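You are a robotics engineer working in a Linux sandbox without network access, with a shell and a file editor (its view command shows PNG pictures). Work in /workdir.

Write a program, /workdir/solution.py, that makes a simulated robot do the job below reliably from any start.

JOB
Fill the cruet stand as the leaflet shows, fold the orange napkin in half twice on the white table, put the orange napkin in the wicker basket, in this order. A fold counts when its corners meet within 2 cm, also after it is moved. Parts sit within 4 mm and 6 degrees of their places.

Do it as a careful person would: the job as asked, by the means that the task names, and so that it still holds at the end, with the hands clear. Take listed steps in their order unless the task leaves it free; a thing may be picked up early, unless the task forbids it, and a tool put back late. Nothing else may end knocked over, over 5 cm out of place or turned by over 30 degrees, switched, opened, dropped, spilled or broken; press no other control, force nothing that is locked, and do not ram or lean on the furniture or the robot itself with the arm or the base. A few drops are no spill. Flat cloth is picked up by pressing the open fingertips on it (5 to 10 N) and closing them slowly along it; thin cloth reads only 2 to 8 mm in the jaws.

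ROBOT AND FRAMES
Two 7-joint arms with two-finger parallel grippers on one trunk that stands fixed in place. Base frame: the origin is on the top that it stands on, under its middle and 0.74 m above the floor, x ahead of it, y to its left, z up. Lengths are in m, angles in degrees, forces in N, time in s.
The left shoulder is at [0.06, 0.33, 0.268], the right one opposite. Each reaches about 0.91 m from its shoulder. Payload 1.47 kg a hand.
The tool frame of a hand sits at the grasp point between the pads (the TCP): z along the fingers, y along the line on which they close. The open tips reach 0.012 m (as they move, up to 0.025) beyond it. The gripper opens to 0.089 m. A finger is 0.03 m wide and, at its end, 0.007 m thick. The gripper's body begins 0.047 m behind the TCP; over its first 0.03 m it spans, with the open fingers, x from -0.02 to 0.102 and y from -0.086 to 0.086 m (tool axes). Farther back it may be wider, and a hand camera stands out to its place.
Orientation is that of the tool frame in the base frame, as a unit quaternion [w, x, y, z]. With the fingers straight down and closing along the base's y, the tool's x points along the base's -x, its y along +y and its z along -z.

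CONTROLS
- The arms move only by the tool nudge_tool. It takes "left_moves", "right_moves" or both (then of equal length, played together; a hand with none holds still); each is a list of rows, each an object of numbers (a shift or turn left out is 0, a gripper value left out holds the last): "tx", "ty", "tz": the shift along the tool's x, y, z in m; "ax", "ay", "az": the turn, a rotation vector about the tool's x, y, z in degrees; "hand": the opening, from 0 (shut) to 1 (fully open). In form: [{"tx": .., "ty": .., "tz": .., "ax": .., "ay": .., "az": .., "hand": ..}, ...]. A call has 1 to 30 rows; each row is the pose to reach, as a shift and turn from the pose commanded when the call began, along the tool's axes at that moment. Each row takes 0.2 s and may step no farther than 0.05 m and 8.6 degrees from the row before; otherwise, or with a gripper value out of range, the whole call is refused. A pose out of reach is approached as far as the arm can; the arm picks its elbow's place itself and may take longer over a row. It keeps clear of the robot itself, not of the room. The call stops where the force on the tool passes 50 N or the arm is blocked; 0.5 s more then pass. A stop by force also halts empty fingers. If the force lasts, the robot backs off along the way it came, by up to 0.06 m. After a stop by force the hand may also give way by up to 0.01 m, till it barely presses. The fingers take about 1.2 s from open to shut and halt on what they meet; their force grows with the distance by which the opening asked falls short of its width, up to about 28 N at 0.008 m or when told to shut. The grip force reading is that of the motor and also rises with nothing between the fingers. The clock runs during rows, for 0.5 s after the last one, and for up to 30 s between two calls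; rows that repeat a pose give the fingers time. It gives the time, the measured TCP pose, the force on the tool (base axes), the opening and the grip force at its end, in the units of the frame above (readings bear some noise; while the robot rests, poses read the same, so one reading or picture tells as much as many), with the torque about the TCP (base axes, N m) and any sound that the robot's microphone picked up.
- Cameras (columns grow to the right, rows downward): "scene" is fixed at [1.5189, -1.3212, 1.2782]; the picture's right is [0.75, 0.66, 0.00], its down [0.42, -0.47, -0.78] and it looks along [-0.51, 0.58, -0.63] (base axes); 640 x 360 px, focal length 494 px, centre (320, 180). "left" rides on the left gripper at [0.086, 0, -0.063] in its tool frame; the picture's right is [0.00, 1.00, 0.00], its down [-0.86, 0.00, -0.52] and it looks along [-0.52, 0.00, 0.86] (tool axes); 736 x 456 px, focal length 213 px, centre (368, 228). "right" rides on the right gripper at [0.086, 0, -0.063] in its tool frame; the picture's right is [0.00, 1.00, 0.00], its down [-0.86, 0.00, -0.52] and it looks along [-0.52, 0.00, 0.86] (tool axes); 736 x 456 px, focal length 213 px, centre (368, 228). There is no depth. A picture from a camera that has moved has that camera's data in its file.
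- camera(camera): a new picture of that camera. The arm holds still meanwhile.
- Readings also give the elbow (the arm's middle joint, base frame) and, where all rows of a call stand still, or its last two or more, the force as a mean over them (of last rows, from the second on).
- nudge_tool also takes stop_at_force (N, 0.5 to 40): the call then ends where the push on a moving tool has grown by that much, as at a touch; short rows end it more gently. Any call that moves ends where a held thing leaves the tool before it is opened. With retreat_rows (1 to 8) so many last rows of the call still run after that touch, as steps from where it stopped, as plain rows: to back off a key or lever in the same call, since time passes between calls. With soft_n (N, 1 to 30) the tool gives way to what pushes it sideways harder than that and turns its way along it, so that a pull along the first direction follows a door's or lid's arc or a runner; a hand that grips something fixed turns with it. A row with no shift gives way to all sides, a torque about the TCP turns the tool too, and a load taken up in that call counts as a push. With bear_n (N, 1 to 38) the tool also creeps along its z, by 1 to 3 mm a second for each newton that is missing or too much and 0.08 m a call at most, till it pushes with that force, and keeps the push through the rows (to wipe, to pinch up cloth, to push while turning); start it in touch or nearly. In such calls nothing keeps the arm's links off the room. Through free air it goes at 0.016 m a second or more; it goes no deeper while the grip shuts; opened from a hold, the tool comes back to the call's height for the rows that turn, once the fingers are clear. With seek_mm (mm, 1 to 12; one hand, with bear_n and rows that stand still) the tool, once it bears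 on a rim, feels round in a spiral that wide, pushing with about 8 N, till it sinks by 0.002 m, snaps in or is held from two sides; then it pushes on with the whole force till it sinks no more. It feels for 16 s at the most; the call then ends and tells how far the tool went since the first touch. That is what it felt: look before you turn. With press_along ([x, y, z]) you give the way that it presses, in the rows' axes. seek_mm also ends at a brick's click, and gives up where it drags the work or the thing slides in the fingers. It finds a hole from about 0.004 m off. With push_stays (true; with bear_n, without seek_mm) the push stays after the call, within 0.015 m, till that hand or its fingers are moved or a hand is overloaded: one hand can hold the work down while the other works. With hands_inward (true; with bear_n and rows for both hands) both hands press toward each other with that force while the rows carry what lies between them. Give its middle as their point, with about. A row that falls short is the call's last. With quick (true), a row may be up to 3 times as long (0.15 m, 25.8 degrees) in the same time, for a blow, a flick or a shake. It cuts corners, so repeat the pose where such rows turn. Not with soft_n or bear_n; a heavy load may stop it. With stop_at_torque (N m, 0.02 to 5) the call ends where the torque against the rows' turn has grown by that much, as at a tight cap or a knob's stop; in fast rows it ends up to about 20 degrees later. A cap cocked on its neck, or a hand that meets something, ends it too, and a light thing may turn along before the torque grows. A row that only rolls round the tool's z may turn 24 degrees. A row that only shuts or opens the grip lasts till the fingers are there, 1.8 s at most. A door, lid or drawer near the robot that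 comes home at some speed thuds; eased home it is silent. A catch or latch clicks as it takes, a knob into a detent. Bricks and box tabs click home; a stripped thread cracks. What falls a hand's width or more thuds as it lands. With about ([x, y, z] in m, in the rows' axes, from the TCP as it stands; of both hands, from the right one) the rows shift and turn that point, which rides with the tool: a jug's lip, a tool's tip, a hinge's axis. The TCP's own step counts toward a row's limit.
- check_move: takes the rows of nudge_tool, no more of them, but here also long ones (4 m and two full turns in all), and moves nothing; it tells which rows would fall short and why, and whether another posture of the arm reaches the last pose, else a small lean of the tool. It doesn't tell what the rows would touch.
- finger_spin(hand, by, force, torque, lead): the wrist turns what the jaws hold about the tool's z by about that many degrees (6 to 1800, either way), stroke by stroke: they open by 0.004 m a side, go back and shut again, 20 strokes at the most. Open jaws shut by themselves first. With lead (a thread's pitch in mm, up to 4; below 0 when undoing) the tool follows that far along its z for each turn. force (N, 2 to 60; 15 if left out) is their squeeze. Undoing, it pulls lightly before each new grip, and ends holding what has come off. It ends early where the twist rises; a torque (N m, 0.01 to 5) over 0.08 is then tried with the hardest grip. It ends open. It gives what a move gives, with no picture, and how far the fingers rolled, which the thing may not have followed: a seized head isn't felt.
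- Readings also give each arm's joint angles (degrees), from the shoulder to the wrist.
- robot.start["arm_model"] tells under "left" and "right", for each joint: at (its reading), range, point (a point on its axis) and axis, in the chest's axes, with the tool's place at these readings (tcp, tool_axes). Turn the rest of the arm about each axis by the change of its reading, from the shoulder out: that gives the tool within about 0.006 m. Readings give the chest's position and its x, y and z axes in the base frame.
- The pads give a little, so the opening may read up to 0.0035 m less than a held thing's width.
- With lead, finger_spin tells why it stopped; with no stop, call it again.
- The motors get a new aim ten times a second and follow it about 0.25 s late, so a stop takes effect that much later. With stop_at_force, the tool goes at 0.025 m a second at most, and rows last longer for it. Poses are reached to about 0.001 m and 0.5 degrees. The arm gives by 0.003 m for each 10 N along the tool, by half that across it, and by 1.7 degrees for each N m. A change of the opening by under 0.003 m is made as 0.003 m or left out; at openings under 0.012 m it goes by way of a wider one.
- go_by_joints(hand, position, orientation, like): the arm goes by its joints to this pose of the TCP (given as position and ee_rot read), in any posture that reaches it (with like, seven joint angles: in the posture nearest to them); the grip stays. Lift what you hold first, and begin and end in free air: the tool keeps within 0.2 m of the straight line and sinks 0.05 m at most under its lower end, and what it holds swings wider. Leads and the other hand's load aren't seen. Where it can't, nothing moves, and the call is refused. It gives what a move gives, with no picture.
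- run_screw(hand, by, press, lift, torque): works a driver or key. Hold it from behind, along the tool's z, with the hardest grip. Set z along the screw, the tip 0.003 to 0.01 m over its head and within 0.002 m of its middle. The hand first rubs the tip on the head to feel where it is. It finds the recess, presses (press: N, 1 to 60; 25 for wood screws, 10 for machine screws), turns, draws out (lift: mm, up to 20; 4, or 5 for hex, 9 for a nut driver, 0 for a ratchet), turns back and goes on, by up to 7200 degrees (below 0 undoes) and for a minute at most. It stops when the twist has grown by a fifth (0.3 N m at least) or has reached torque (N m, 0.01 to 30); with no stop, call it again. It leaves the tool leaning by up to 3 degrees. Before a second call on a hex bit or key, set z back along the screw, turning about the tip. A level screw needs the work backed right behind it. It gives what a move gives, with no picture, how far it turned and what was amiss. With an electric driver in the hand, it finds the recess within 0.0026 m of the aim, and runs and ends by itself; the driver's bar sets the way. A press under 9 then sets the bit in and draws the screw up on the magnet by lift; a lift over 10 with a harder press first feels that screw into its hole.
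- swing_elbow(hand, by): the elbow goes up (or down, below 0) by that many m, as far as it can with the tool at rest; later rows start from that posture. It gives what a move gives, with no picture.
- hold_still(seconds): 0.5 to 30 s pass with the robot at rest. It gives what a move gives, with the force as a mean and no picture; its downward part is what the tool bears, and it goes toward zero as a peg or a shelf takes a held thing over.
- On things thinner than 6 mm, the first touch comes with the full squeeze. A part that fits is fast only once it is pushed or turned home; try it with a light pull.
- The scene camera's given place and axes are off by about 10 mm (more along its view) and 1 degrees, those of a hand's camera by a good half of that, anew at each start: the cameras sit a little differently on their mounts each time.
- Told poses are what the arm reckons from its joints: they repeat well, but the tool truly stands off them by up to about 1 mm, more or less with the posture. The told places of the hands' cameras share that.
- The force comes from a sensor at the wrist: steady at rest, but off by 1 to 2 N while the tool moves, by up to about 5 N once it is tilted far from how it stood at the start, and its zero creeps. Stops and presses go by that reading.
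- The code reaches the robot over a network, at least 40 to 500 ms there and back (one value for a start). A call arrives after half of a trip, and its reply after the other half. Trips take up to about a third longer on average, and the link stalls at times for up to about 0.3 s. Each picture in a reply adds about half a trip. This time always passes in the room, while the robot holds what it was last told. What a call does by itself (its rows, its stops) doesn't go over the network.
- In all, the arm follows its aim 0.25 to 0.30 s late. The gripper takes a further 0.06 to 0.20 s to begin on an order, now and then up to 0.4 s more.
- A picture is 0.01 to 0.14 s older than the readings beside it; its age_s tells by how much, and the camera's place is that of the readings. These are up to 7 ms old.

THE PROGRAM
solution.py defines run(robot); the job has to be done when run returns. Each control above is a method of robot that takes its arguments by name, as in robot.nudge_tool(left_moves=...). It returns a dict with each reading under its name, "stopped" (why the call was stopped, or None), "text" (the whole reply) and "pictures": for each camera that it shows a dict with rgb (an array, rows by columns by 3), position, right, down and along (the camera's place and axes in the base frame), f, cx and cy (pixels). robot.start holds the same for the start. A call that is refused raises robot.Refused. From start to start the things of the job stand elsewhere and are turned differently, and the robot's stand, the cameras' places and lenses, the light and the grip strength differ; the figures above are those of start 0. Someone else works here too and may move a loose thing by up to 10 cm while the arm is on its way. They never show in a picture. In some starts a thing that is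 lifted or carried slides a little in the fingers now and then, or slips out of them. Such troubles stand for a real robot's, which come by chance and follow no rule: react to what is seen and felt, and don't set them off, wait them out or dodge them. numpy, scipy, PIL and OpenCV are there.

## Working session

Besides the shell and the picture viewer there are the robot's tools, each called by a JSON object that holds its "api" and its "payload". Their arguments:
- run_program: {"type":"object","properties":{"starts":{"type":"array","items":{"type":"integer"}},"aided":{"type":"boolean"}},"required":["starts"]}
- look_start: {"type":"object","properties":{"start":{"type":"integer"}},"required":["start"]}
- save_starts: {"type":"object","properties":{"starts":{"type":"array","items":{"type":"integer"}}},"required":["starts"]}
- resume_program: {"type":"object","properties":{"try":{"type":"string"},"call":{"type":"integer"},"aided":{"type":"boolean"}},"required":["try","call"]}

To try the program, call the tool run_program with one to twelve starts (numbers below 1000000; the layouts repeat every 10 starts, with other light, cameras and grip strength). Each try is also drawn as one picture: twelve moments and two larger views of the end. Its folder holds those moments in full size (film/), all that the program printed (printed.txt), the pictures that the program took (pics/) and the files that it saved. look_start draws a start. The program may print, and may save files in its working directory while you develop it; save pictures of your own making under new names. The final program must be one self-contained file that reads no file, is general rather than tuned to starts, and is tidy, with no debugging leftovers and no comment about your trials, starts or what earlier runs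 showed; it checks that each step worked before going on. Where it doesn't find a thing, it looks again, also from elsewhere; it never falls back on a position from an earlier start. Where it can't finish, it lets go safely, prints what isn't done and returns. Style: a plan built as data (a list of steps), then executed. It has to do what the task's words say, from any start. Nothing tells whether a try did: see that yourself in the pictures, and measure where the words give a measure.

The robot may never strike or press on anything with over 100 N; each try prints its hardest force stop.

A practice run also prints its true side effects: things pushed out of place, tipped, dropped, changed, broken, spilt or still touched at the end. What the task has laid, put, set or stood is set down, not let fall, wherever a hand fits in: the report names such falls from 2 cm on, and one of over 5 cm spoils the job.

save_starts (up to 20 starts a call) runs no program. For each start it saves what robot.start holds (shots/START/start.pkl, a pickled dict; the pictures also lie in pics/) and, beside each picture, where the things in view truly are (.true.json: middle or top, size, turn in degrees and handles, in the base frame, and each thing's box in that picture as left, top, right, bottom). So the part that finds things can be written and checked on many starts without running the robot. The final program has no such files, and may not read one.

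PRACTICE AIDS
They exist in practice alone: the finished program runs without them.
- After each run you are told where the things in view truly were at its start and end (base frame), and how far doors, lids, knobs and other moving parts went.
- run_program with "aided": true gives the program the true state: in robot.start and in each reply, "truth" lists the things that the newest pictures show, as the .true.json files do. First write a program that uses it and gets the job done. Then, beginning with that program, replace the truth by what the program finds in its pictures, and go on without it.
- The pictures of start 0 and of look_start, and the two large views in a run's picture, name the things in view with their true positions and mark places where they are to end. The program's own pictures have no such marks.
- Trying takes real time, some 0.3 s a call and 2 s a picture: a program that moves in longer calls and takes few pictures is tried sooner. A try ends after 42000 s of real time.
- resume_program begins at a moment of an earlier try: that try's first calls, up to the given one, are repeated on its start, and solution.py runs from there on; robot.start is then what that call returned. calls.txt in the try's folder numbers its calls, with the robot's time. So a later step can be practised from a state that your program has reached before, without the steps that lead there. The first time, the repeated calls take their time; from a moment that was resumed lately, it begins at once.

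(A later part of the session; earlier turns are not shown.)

```bash
cd /workdir
for r in 010 011 014 015 016; do echo == $r; for d in runs/${r}_start*; do echo "${d:9} $(head -c 420 $d/printed.txt | grep -v '^ *$' | head -5 | tr '\n' '|' | cut -c1-230)"; done; done
```

```text
== 010
start0 (0.0, 0.04, 0.04, 7, 25, 0, 0.01, 0)|slide [-2.  2.] [1. 1. 1. 1.] 0.004 [5, 344, 0] [-1, 342, 0] [342, -7, 0] [336, -9, 0]| pinch [[0.0024, 0.0024], [0.0024, 0.0024], [0.0024, 0.0024]]| hang [-17, 8, 1] [-3, 9, 2]| laid [12, 1, 1
start1 (0.1, 0.044, 0.044, 7, 25, 0, 0.01, 1)|slide [-11.  10.] [1. 1. 1. 1.] 0.008 [-35, 334, 0] [-37, 342, 0] [341, 26, 0] [339, 34, 0]| pinch [[0.0021, 0.0024], [0.0021, 0.0024], [0.0021, 0.0024]]| hang [-14, 8, 1] [-10, 8, 2]|TROUBLE
start2 (0.0, 0.06, 0.06, 7, 0, 0, 0.01, 1)|slide [-2.  3.] [1. 1. 1. 1.] 0.003 [5, 343, 0] [0, 342, 0] [342, -8, 0] [337, -9, 0]| pinch [[0.0024, 0.0024], [0.0024, 0.0024], [0.0024, 0.0024]]| hang [-7, 11, 4] [-44, 10, 4]| laid [10, 2, 1
start3 (0.1, 0.04, 0.08, 7, 25, 0, 0.016, 0)|slide [-6.  6.] [1. 1. 1. 1.] 0.009 [-21, 334, 0] [-23, 343, 0] [342, 13, 0] [340, 22, 0]| pinch [[0.0023, 0.002], [0.0023, 0.002], [0.0023, 0.002]]| hang [-10, 8, 1] [-7, 7, 2]| laid [13, 3, 
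start4 (0.05, 0.08, 0.04, 10, 25, 0, 0.01, 1)|slide [-2.  4.] [1. 1. 1. 1.] 0.012 [-4, 344, 0] [-17, 344, 0] [343, 5, 0] [330, 5, 0]| pinch [[0.0027, 0.0027], [0.0027, 0.0027], [0.0027, 0.0027]]| hang [-9, 11, 0] [-3, 8, 2]|TROUBLE f1:tu
start5 (0.1, 0.06, 0.05, 10, 25, 0, 0.007, 0)|slide [-11.  12.] [1. 1. 1. 1.] 0.006 [-31, 337, 0] [-34, 342, 0] [341, 24, 0] [338, 29, 0]| pinch [[0.0024, 0.006], [0.0019, 0.0019], [0.0019, 0.0019]]| hang [-30, -3, 7] [-48, -10, -20]|TRO
start6 (0.05, 0.04, 0.06, 5, 0, 0, 0.016, 1)|slide [-4.  3.] [1. 1. 1. 1.] 0.003 [-1, 343, 0] [-8, 343, 0] [343, -1, 0] [336, -1, 0]| pinch [[0.002, 0.0024], [0.002, 0.0024], [0.002, 0.0024]]| hang [-2, 10, 2] [-7, 8, 3]| laid [14, 11, 0
start7 (0.1, 0.05, 0.08, 10, 25, 0, 0.01, 0)|slide [-10.   9.] [1. 1. 1. 1.] 0.005 [-27, 337, 0] [-30, 343, 0] [341, 20, 0] [338, 26, 0]| pinch [[0.0024, 0.0024], [0.0024, 0.0024], [0.0024, 0.0024]]| hang [-22, 8, 1] [-3, 9, 2]| laid [12
start8 (0.0, 0.08, 0.044, 14, 25, 0, 0.01, 1)|slide [-0.  2.] [1. 1. 1. 1.] 0.003 [6, 343, 0] [1, 342, 0] [342, -9, 0] [337, -10, 0]|TROUBLE f1:pinched stopped in row 6 (left hand): the held thing left the tool; the commanded pose is now
start9 (0.05, 0.044, 0.04, 5, 25, 0, 0.007, 1)|slide [-2.  3.] [1. 1. 1. 1.] 0.004 [-2, 344, 0] [-8, 343, 0] [342, 0, 0] [336, -1, 0]| pinch [[0.002, 0.0024], [0.002, 0.0024], [0.002, 0.0024]]| hang [-22, 13, 0] [-6, 8, 2]| laid [11, -1,
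== 011
start0 (14, 0.042, 1, 0.005, 0.08, 9, 0)| pinch [[0.0024, 0.0024], [0.0024, 0.0024], [0.0024, 0.0024]]| hang [0, 10, -8] [-6, 8, 2]|fold1 [16, 32, 0] [17, 2, 0] 0.016| pinch [[0.0116, 0.0028], [0.0116, 0.0028], [0.0112, 0.0028]]|
start1 (7, 0.08, 1, 0.005, 0.08, 9, 0)| pinch [[0.0028, 0.0028], [0.0028, 0.0028], [0.0028, 0.0028]]| hang [-36, 39, 12] [-13, -5, 1]|fold1 [8, 7, 1] [3, 3, 1] 0.021| pinch [[0.0028, 0.0038], [0.0028, 0.0035], [0.0028, 0.0035]]|
start10 (0, 0.042, 1, 0.005, 0.08, 9, 2)| pinch [[0.0027, 0.0027], [0.002, 0.002], [0.002, 0.002]]| hang [-17, 9, 2] [-8, 9, 2]|fold1 [13, 8, 0] [13, 5, 0] 0.017| pinch [[0.004, 0.0045], [0.0032, 0.0032], [0.0032, 0.0032]]|
start12 (14, 0.042, 1, 0.005, 0.085, 9, 2)| pinch [[0.002, 0.0025], [0.002, 0.0025], [0.002, 0.0025]]| hang [-21, 3, 0] [-16, -1, 1]|fold1 [4, 10, 0] [4, 5, 1] 0.016| pinch [[0.004, 0.002], [0.0035, 0.002], [0.0035, 0.002]]|
start2 (0, 0.042, -1, 0.005, 0.08, 9, 0)| pinch [[0.0019, 0.0031], [0.0019, 0.0019], [0.0019, 0.0019]]| hang [-14, 12, 2] [-8, 8, 2]|fold1 [12, 7, -1] [12, 9, 0] 0.017| pinch [[0.0036, 0.0031], [0.0036, 0.0031], [0.0036, 0.0031]]|
start3 (20, 0.042, 1, 0.005, 0.08, 9, 1)| pinch [[0.0023, 0.002], [0.002, 0.0023], [0.002, 0.002]]| hang [-2, 5, -7] [-28, 4, -4]|fold1 [4, 14, 0] [4, 24, 0] 0.027| pinch [[0.0031, 0.0039], [0.0031, 0.0035], [0.0031, 0.0035]]|
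start4 (14, 0.042, 1, 0.005, 0.085, 7, 1)| pinch [[0.0025, 0.0025], [0.0025, 0.0025], [0.0025, 0.0025]]| hang [-28, 3, 0] [-21, -1, 2]|fold1 [2, 2, 0] [1, 4, 1] 0.016| pinch [[0.0027, 0.0035], [0.0027, 0.0025], [0.0027, 0.0025]]|
start5 (0, 0.042, 1, -0.003, 0.08, 9, 1)| pinch [[0.0024, 0.0024], [0.0024, 0.0024], [0.0024, 0.0024]]| hang [-14, 9, 3] [-2, 8, 2]|fold1 [14, 7, 0] [14, 1, 0] 0.017| pinch [[0.0032, 0.004], [0.0032, 0.0036], [0.0032, 0.0036]]|
start6 (14, 0.08, 1, 0.005, 0.08, 9, 0)| pinch [[0.0029, 0.0029], [0.0029, 0.0029], [0.0029, 0.0029]]| hang [-16, -9, 1] [-7, -11, 3]|fold1 [-6, 3, 1] [-7, 1, 0] 0.021| pinch [[0.0029, 0.0035], [0.0029, 0.0035], [0.0029, 0.0035]]|
start7 (10, 0.06, 1, 0.005, 0.074, 9, 0)| pinch [[0.0028, 0.002], [0.002, 0.002], [0.002, 0.002]]| hang [-18, 3, 0] [-34, 3, 0]|fold1 [4, 6, 0] [3, 12, 0] 0.017| pinch [[0.0032, 0.0036], [0.0032, 0.0036], [0.0028, 0.0036]]|
start8 (14, 0.042, -1, 0.005, 0.08, 9, 1)| pinch [[0.0024, 0.0024], [0.0024, 0.0024], [0.0024, 0.0024]]| hang [-25, -2, 0] [-11, -1, 1]|fold1 [2, 8, -1] [2, 6, 0] 0.015| pinch [[0.0073, 0.0032], [0.0057, 0.0032], [0.0035, 0.0032]]|
start9 (28, 0.042, 1, 0.005, 0.08, 9, 2)| pinch [[0.0012, 0.0012], [0.0012, 0.0012], [0.0008, 0.0012]]|TROUBLE f1:pinched stopped in row 7 (right hand): the held thing left the tool; the commanded pose is now the measured one|
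== 014
start0 (0.046, 0.003, 6, 0.02)|f1 it 2 rolls [1.1, 1.1] o [0.0028, 0.0024] [0.0024, 0.0024]| low (3,-10) 0.7 342|FOLD1 R (36,5) L (31,-2) z 19| moved (-7,-1) (4,0)|
start1 (0.046, 0.008, 6, 0.02)|f1 it 3 rolls [1.0, 1.1] o [0.0038, 0.0063] [0.0021, 0.0021]| low (-9,-12) 0.3 343|FOLD1 R (34,3) L (28,-5) z 19| moved (-8,0) (4,0)|
start10 (0.046, 0.003, 4, 0.01)|f1 it 0 rolls [1.2, 1.1] o [0.002, 0.0025] [0.002, 0.0025]| low (9,-10) -0.2 341|FOLD1 R (36,2) L (29,-4) z 19| moved (-8,0) (6,2)|
start12 (0.046, 0.008, 8, 0.01)|f1 it 3 rolls [0.7, 0.9] o [0.0027, 0.0025] [0.0025, 0.0025]| low (6,-8) -0.7 342|FOLD1 R (34,3) L (17,-4) z 18| moved (-7,0) (4,1)|
start2 (0.046, 0.003, 6, 0.04)|f1 it 6 rolls [1.1, 1.1] o [0.0055, 0.0024] [0.0019, 0.0024]| low (-1,-10) 0.0 342|FOLD1 R (30,4) L (15,-5) z 19| moved (-7,0) (5,1)|
start3 (0.046, 0.008, 6, 0.04)|f1 it 2 rolls [1.1, 1.1] o [0.0031, 0.0023] [0.0023, 0.002]| low (5,-21) 1.8 342|FOLD1 R (37,3) L (19,-4) z 21| moved (-7,-1) (8,0)|
start4 (0.046, 0.003, 8, 0.02)|f1 it 2 rolls [1.2, 0.6] o [0.0045, 0.002] [0.002, 0.002]| low (6,-15) 0.8 342|FOLD1 R (41,3) L (24,-4) z 19| moved (-6,0) (10,0)|
start5 (0.046, 0.015, 6, 0.02)|f1 it 2 rolls [1.0, 1.1] o [0.0024, 0.0029] [0.0024, 0.0024]| low (14,-10) -0.2 341|FOLD1 R (29,2) L (5,-3) z 17| moved (-7,-1) (3,1)|
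start6 (0.04, 0.003, 6, 0.02)|f1 it 2 rolls [1.2, 1.2] o [0.0024, 0.0035] [0.002, 0.002]| low (14,-10) 0.0 341|FOLD1 R (38,3) L (17,-4) z 19| moved (-8,0) (7,2)|
start7 (0.04, 0.008, 6, 0.04)|f1 it 0 rolls [1.2, 1.3] o [0.0028, 0.002] [0.0024, 0.002]| low (-2,-11) 0.7 342|FOLD1 R (36,4) L (27,-2) z 19| moved (-6,-1) (4,0)|
start8 (0.052, 0.003, 6, 0.02)|f1 it 1 rolls [1.1, 0.9] o [0.0024, 0.0041] [0.0024, 0.0019]| low (2,-10) 0.8 341|FOLD1 R (30,5) L (27,-4) z 18| moved (-8,0) (4,1)|
start9 (0.052, 0.008, 6, 0.04)|f1 it 4 rolls [0.8, 1.1] o [0.0024, 0.0027] [0.0024, 0.0024]| low (6,8) -3.0 341|FOLD1 R (26,2) L (24,-4) z 23| moved (0,0) (-1,0)|
== 015
start0 (0.046, 0.003, 6, 0.02, 30)|f1 it 0 rolls [1.2, 1.1] o [0.0024, 0.0024] [0.0024, 0.0024]| low (1,-12) -0.2 340|FOLD1 R (16,10) L (9,4) z 19| moved (-3,0) (1,0)|
start1 (0.046, 0.008, 6, 0.02, 30)|f1 it 1 rolls [1.0, 1.0] o [0.0032, 0.0024] [0.0021, 0.0024]| low (8,-11) 1.2 342|FOLD1 R (16,10) L (18,3) z 19| moved (-1,-1) (0,0)|
start10 (0.046, 0.003, 4, 0.01, 12)|f1 it 6 rolls [1.2, 1.0] o [0.0035, 0.0025] [0.002, 0.0025]| low (12,-8) -0.5 341|FOLD1 R (25,9) L (18,3) z 18| moved (-4,-1) (2,-1)|
start2 (0.046, 0.003, 6, 0.04, 40)|f1 it 3 rolls [1.2, 0.9] o [0.0019, 0.0024] [0.0019, 0.0024]| low (-3,-8) -0.4 342|FOLD1 R (16,8) L (6,1) z 18| moved (-4,0) (2,-1)|
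start3 (0.046, 0.008, 6, 0.04, 20)|f1 it 2 rolls [1.1, 0.7] o [0.0031, 0.0023] [0.0023, 0.0023]| low (5,-18) 0.8 340|FOLD1 R (22,9) L (9,5) z 18| moved (0,0) (0,0)|
start4 (0.046, 0.003, 8, 0.02, 20)|f1 it 1 rolls [1.2, 1.1] o [0.0027, 0.002] [0.0025, 0.002]| low (8,-14) 0.2 341|FOLD1 R (20,10) L (19,4) z 17| moved (-2,-1) (0,0)|
start5 (0.046, 0.008, 6, 0.02, 40)|f1 it 1 rolls [1.1, 1.2] o [0.0024, 0.0024] [0.0024, 0.0024]| low (5,-12) 0.3 340|FOLD1 R (10,9) L (18,2) z 19| moved (0,0) (1,1)|
start6 (0.042, 0.003, 6, 0.02, 30)|f1 it 3 rolls [1.1, 1.0] o [0.0024, 0.0044] [0.0024, 0.002]| low (7,-12) 0.3 340|FOLD1 R (15,9) L (8,4) z 18| moved (-4,-1) (1,0)|
start7 (0.042, 0.008, 6, 0.04, 20)|f1 it 6 rolls [1.2, 1.5] o [0.0052, 0.0032] [0.002, 0.0024]| low (3,-12) 1.0 342|FOLD1 R (21,10) L (18,4) z 18| moved (-1,-1) (1,-1)|
start9 (0.05, 0.008, 6, 0.04, 40)|f1 it 0 rolls [1.1, 1.1] o [0.002, 0.0027] [0.002, 0.0024]| low (11,4) -1.6 341|FOLD1 R (6,0) L (8,-4) z 19| moved (-1,1) (1,1)|
== 016
start0 (0.032, 0.01, 6, 40, 0.5)|f1 it 2 t [1.2, 1.3] o [0.0024, 0.0024]|FOLD1 R (12,9) L (5,1) z 18| sq3 t[1.7, 2.1] R (9,9,29) L (1,2) z 32|TROUBLE f2:sq1 stopped in row 3 (left hand): the held thing left the tool; the commanded pose i
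start1 (0.026, 0.008, 6, 40, 0.5)|f1 it 0 t [1.0, 1.0] o [0.0024, 0.0024]|FOLD1 R (15,8) L (5,1) z 18| sq6 t[1.7, 1.5] R (8,8) L (1,1) z 18| sq4 t[1.3] R (11,6,28) L (1,1) z 36|
start10 (0.032, 0.01, 6, 40, 1.3)|f1 it 0 t [0.9, 1.0] o [0.002, 0.0025]|FOLD1 R (18,2) L (-4,-6) z 19|TROUBLE f1:sq1 stopped in row 3 (right hand): the held thing left the tool; the commanded pose is now the measured one|
start12 (0.028, 0.012, 8, 40, 1.3)|f1 it 0 t [0.9, 0.9] o [0.0025, 0.0025]|FOLD1 R (13,2) L (20,-7) z 20| sq1 t[1.4, 1.8] R (6,0) L (-13,-10) z 19| sq0 t[1.6] R (7,-2) L (-10,-11) z 19|
start16 (0.036, 0.014, 6, 40, 0.5)|f1 it 2 t [1.0, 1.0] o [0.0019, 0.0024]|FOLD1 R (12,9) L (9,1) z 18| sq1 t[1.6, 1.8] R (2,8) L (3,4) z 18| sq0 t[1.6] R (1,-1) L (3,2) z 18|
start2 (0.032, 0.014, 6, 40, 1)|f1 it 0 t [0.9, 0.9] o [0.0024, 0.0024]|FOLD1 R (13,5) L (4,-3) z 19| sq1 t[1.9, 1.9] R (5,2) L (-11,-2) z 19| sq0 t[1.5] R (6,-4) L (-12,-4) z 20|
start4 (0.032, 0.01, 4, 40, 1)|f1 it 3 t [1.2, 1.1] o [0.0025, 0.002]|FOLD1 R (22,2) L (-1,-3) z 18| sq1 t[1.9, 2.0] R (7,7,28) L (-11,-2) z 39|TROUBLE f1:sq stopped in row 4 (right hand): the held thing left the tool; the commanded pose
start5 (0.026, 0.008, 4, 40, 0.5)|f1 it 0 t [1.0, 1.1] o [0.0024, 0.0019]|FOLD1 R (15,8) L (6,2) z 18| sq6 t[2.2, 1.7] R (6,6) L (-1,0) z 18| sq0 t[1.6] R (11,6,31) L (-3,-1) z 36|
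start6 (0.032, 0.01, 8, 40, 0.5)|f1 it 0 t [1.2, 1.2] o [0.0024, 0.0024]|FOLD1 R (15,8) L (8,1) z 18|TROUBLE f1:sq1 stopped in row 3 (left hand): the held thing left the tool; the commanded pose is now the measured one|
start7 (0.032, 0.01, 6, 25, 1)|f1 it 0 t [1.1, 1.0] o [0.0024, 0.002]|FOLD1 R (23,5) L (6,-4) z 19|TROUBLE f1:sq1 stopped in row 3 (right hand): the held thing left the tool; the commanded pose is now the measured one|
start8 (0.026, 0.008, 6, 40, 1)|f1 it 2 t [1.2, 1.0] o [0.0024, 0.0019]|FOLD1 R (16,3) L (-5,-6) z 20|TROUBLE f1:sq1 stopped in row 3 (left hand): the held thing left the tool; the commanded pose is now the measured one|
start9 (0.036, 0.01, 4, 25, 0.5)|f1 it 0 t [1.0, 1.0] o [0.002, 0.0024]|FOLD1 R (21,8) L (18,3) z 18| sq1 t[1.5, 1.8] R (10,19,27) L (5,1) z 40|TROUBLE f1:sq stopped in row 4 (right hand): the held thing left the tool; the commanded pose
```

```bash
cd /workdir && sed -n '/^def run/,$p' dev/e12.py | cut -c1-260 | sed -n '1,200p' | grep -v "^ *$" | tail -62
```

```text
        T={h:tip_of(A.pose(h))[:2] for h in HANDS}; mid=(T['left']+T['right'])/2; width=(T['left']-T['right'])@W-0.004
        A.follow([pair(mid,D,width,0.04)],step=0.008)
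        print(name,'it',it,'rolls',rolls,'o',o1,[A.opening(h) for h in HANDS])
        return mid,width
    def lay(o,width,drag,D=0):
        U=heading(D); at=lambda s,z: pair(o+U*s,D,width,z)
        A.follow([at(-drag,LH+0.02)],step=0.025); A.call('hold_still',seconds=0.5)
        A.follow([at(-drag,LH+0.003),at(0.035-drag+V[3],LH-V[3]),at(0.035+V[3],LH-V[3]),at(0.235,0.11),at(0.14,0.11)],step=0.025)
    def free(name,mid,D,width,z,wide,lean):
        U=heading(D); z+=0.009*np.sin(np.radians(lean))
        A.follow([pair(mid+U*s,D,width+0.002,z+h,-lean*t,name!='c' and h<0.05) for s,h,t in ((0.057,0.07,0.3),(0.017,0.03,0.8))][name=='c':],step=0.02)
        A.follow([pair(mid,D,width+0.002,z,-lean,name!='c')],step=0.008); pic(name+':down','right'); M={}
        for h in HANDS:
            R=A.pose(h).R; rows=[]; s=np.sign(R[:2,1]@U)
            for o in np.linspace(0.004,wide,8)[1:]: rows.append(dict(ty=-s*o/2,tz=0.025-ext(o),hand=max(o,0.014)/0.089))
            M[h+'_moves']=rows+[rows[-1]]*2
        A.call('nudge_tool',**M); pic(name+':open','right')
        A.follow([{h:shifted(A.pose(h),UP*0.04) for h in HANDS},pair(mid-U*wide/2,D,width,0.15)],step=0.02)
        return pic(name+':done','left','right')
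    try:
        ty=TRUTH['white table']['top'][1]; B=TRUTH['wicker basket inside']; b=np.array(B['top'][:2])
        C=np.array(TRUTH['orange napkin']['own_corners'])[:,:2]; c=C.mean(0)
        ix+=[int(np.argmax((C-c)@np.array(d))) for d in [(-1,-1),(-1,1),(1,-1),(1,1)]]; nr,nl,fr,fl=C[ix]
        ac=bearing(nl-nr+fl-fr); goal=np.array([0.49,ty+0.36])
        A.follow([{h:Pose(np.r_[A.pose(h).p[:2],0.36],A.pose(h).R) for h in HANDS}])
        A.move('right',Pose(np.array([0.5,A.pose('right').p[1],0.36]),A.pose('right').R))
        at=lambda c,a,z: at_tip(np.r_[c,z],attitude(a-180))
        go({'left':at(c,ac,0.22),'right':at_tip([0.5,-0.2,0.33],attitude(90))},0.07); A.raise_elbow('right'); A.raise_elbow('left')
        A.move('left',at(c,ac,0.015)); A.move('left',at(c,ac,-0.002),step=0.006)
        A.call('nudge_tool',left_moves=[{}]*3,bear_n=5); z=tip_of(A.pose('left'))[2]
        A.move('left',at(goal,90,z),step=0.02,bear_n=5)
        A.move('left',at(goal,90,0.03),at(goal+[0,0.05],90,0.22))
        C=pic('sl:done','left'); nr,nl,fr,fl=C[ix,:2]
        # fold 1
        D=bearing(nl-nr)-90; mid,w=take('f1',nr,nl,D,1,(0.02,0.02),0.007)
        K=np.array([0.29,min(max(0.19,ty+0.12),ty+0.285)]); D1=42+(K[1]-0.17)*100-90; o=K+heading(D1+90)*0.1715
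        A.follow([pair(mid+[0.05,0],D,w,0.2)]+[pair((mid+[0.05,0])*(1-t)+o*t,D+(D1-D)*t,w,LH+0.02) for t in (0.25,0.5,0.75,1)],step=0.03)
        lay(o,w,0.0,D1); C=pic('f1:laid','left','right'); r,l=C[ix[2],:2],C[ix[3],:2]; D=bearing(l-r)-90; U=heading(D); W=heading(D+90); e=(r+l)/2
        print(' low',f(np.array([(e-o)@U,(e-o)@W])),round(D-D1,1),int(1000*np.linalg.norm(l-r)))
        e=e+W*((o-e)@W)/2; FR[0]=spin(-D)
        C=free('f1',e+U*0.043,D,w,0.002+V[1],0.056,V[4]); say('FOLD1',C); print(' moved',f(FR[0]@(C[ix[2]]-np.r_[r,0])),f(FR[0]@(C[ix[3]]-np.r_[l,0]))); FR[0]=np.eye(3)
        # fold 2
        n=C[ix,:2]; U=unit(n[1]+n[3]-n[0]-n[2]); D=bearing(U); W=heading(D+90); K=(n[0]+n[2])/2; K=K+U*(min(n[0]@U,n[2]@U)-K@U+0.002)
        mid,w=take('f2',K-W*0.165,K,D,2,(0.024,0.019),0.009); side=(K-mid)@W
        y1=max(ty+0.05,0.06); o=np.array([0.35,y1+0.083])
        A.follow([pair(mid+(o-mid)*t,D*(1-t),w,0.1+(LH-0.08)*min(1,1.3*t)) for t in np.arange(0,9)/8],step=0.03); pic('f2:hang','left')
        for trial,drag in enumerate((0.0,0.05,0.1,0.1)):
            if trial: A.follow([pair(o+[0.08,0],0,w,0.24),pair(o,0,w,LH+0.02)],step=0.03)
            lay(o,w,drag); C=pic(f'f2:laid{trial}','left'); n=C[ix]; e=(n[1]+n[3])[:2]/2
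            print(' drag',drag,'pair',f(n[1]-n[3]),'at',f(e-o-[0,side]))
        D=0; U=heading(D); W=heading(90); e=e-W*side
        C=free('f2',e+U*0.043,D,w,0.004+V[1],0.056,V[4]); say('FOLD2',C)
        # carry
        n=C[ix,:2]; K=np.array([np.sort(n[:,0])[:2].mean(),np.median(n[:,1])])
        mid,w=take('c',K-W*0.165,K,0,4,(0.024,0.021),0.012)
        A.follow([pair(mid+[0.05,0],0,w,0.13),pair(mid+[0.12,0],0,w,0.2)],step=0.025); C=pic('c:up','left','right'); say(' up',C)
        D=B['yaw']-90; U=heading(D); e=b-U*0.078
        A.follow([pair(np.array([0.72,mid[1]]),0,w,0.2),pair(e+U*0.16,D,w,0.2)],step=0.025); pic('c:hang','left','right')
        A.follow([pair(e+U*s,D,w,z) for s,z in ((0.165,0.14),(0.135,0.105))],step=0.02)
        C=free('c',e+U*0.043,D,w,0.004+V[1],0.032,0); say('BASKET',C)
    except Trouble as e:
        print('TROUBLE',TAG[0],e); pic('trouble','right','left')
```

```bash
cd /workdir && ls dev src
```

```text
dev:
collide.py
crop.py
e1.py
e10.py
e11.py
e12.py
e13.py
e14.py
e15.py
e16.py
e17.py
e18.py
e19.py
e2.py
e3.py
e4.py
e5.py
e6.py
e7.py
e8.py
e9.py
f1.py
fitgeo.py
geo.py
he0.npy
hooks.py
keys.py
lib0.py
lib1.py
m1.py
mock.py
mock11.py
mock12.py
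mock13.py
mock14.py
mock16.py
mock18.py
mock19.py
mock8.py
mont.py
own.py
pairs.py
rect.py
show.py
sv.py
tags.py
v15.py
v16.py
v17.py
v18.py
v19.py
warpfield.py

src:
a_base.py
```

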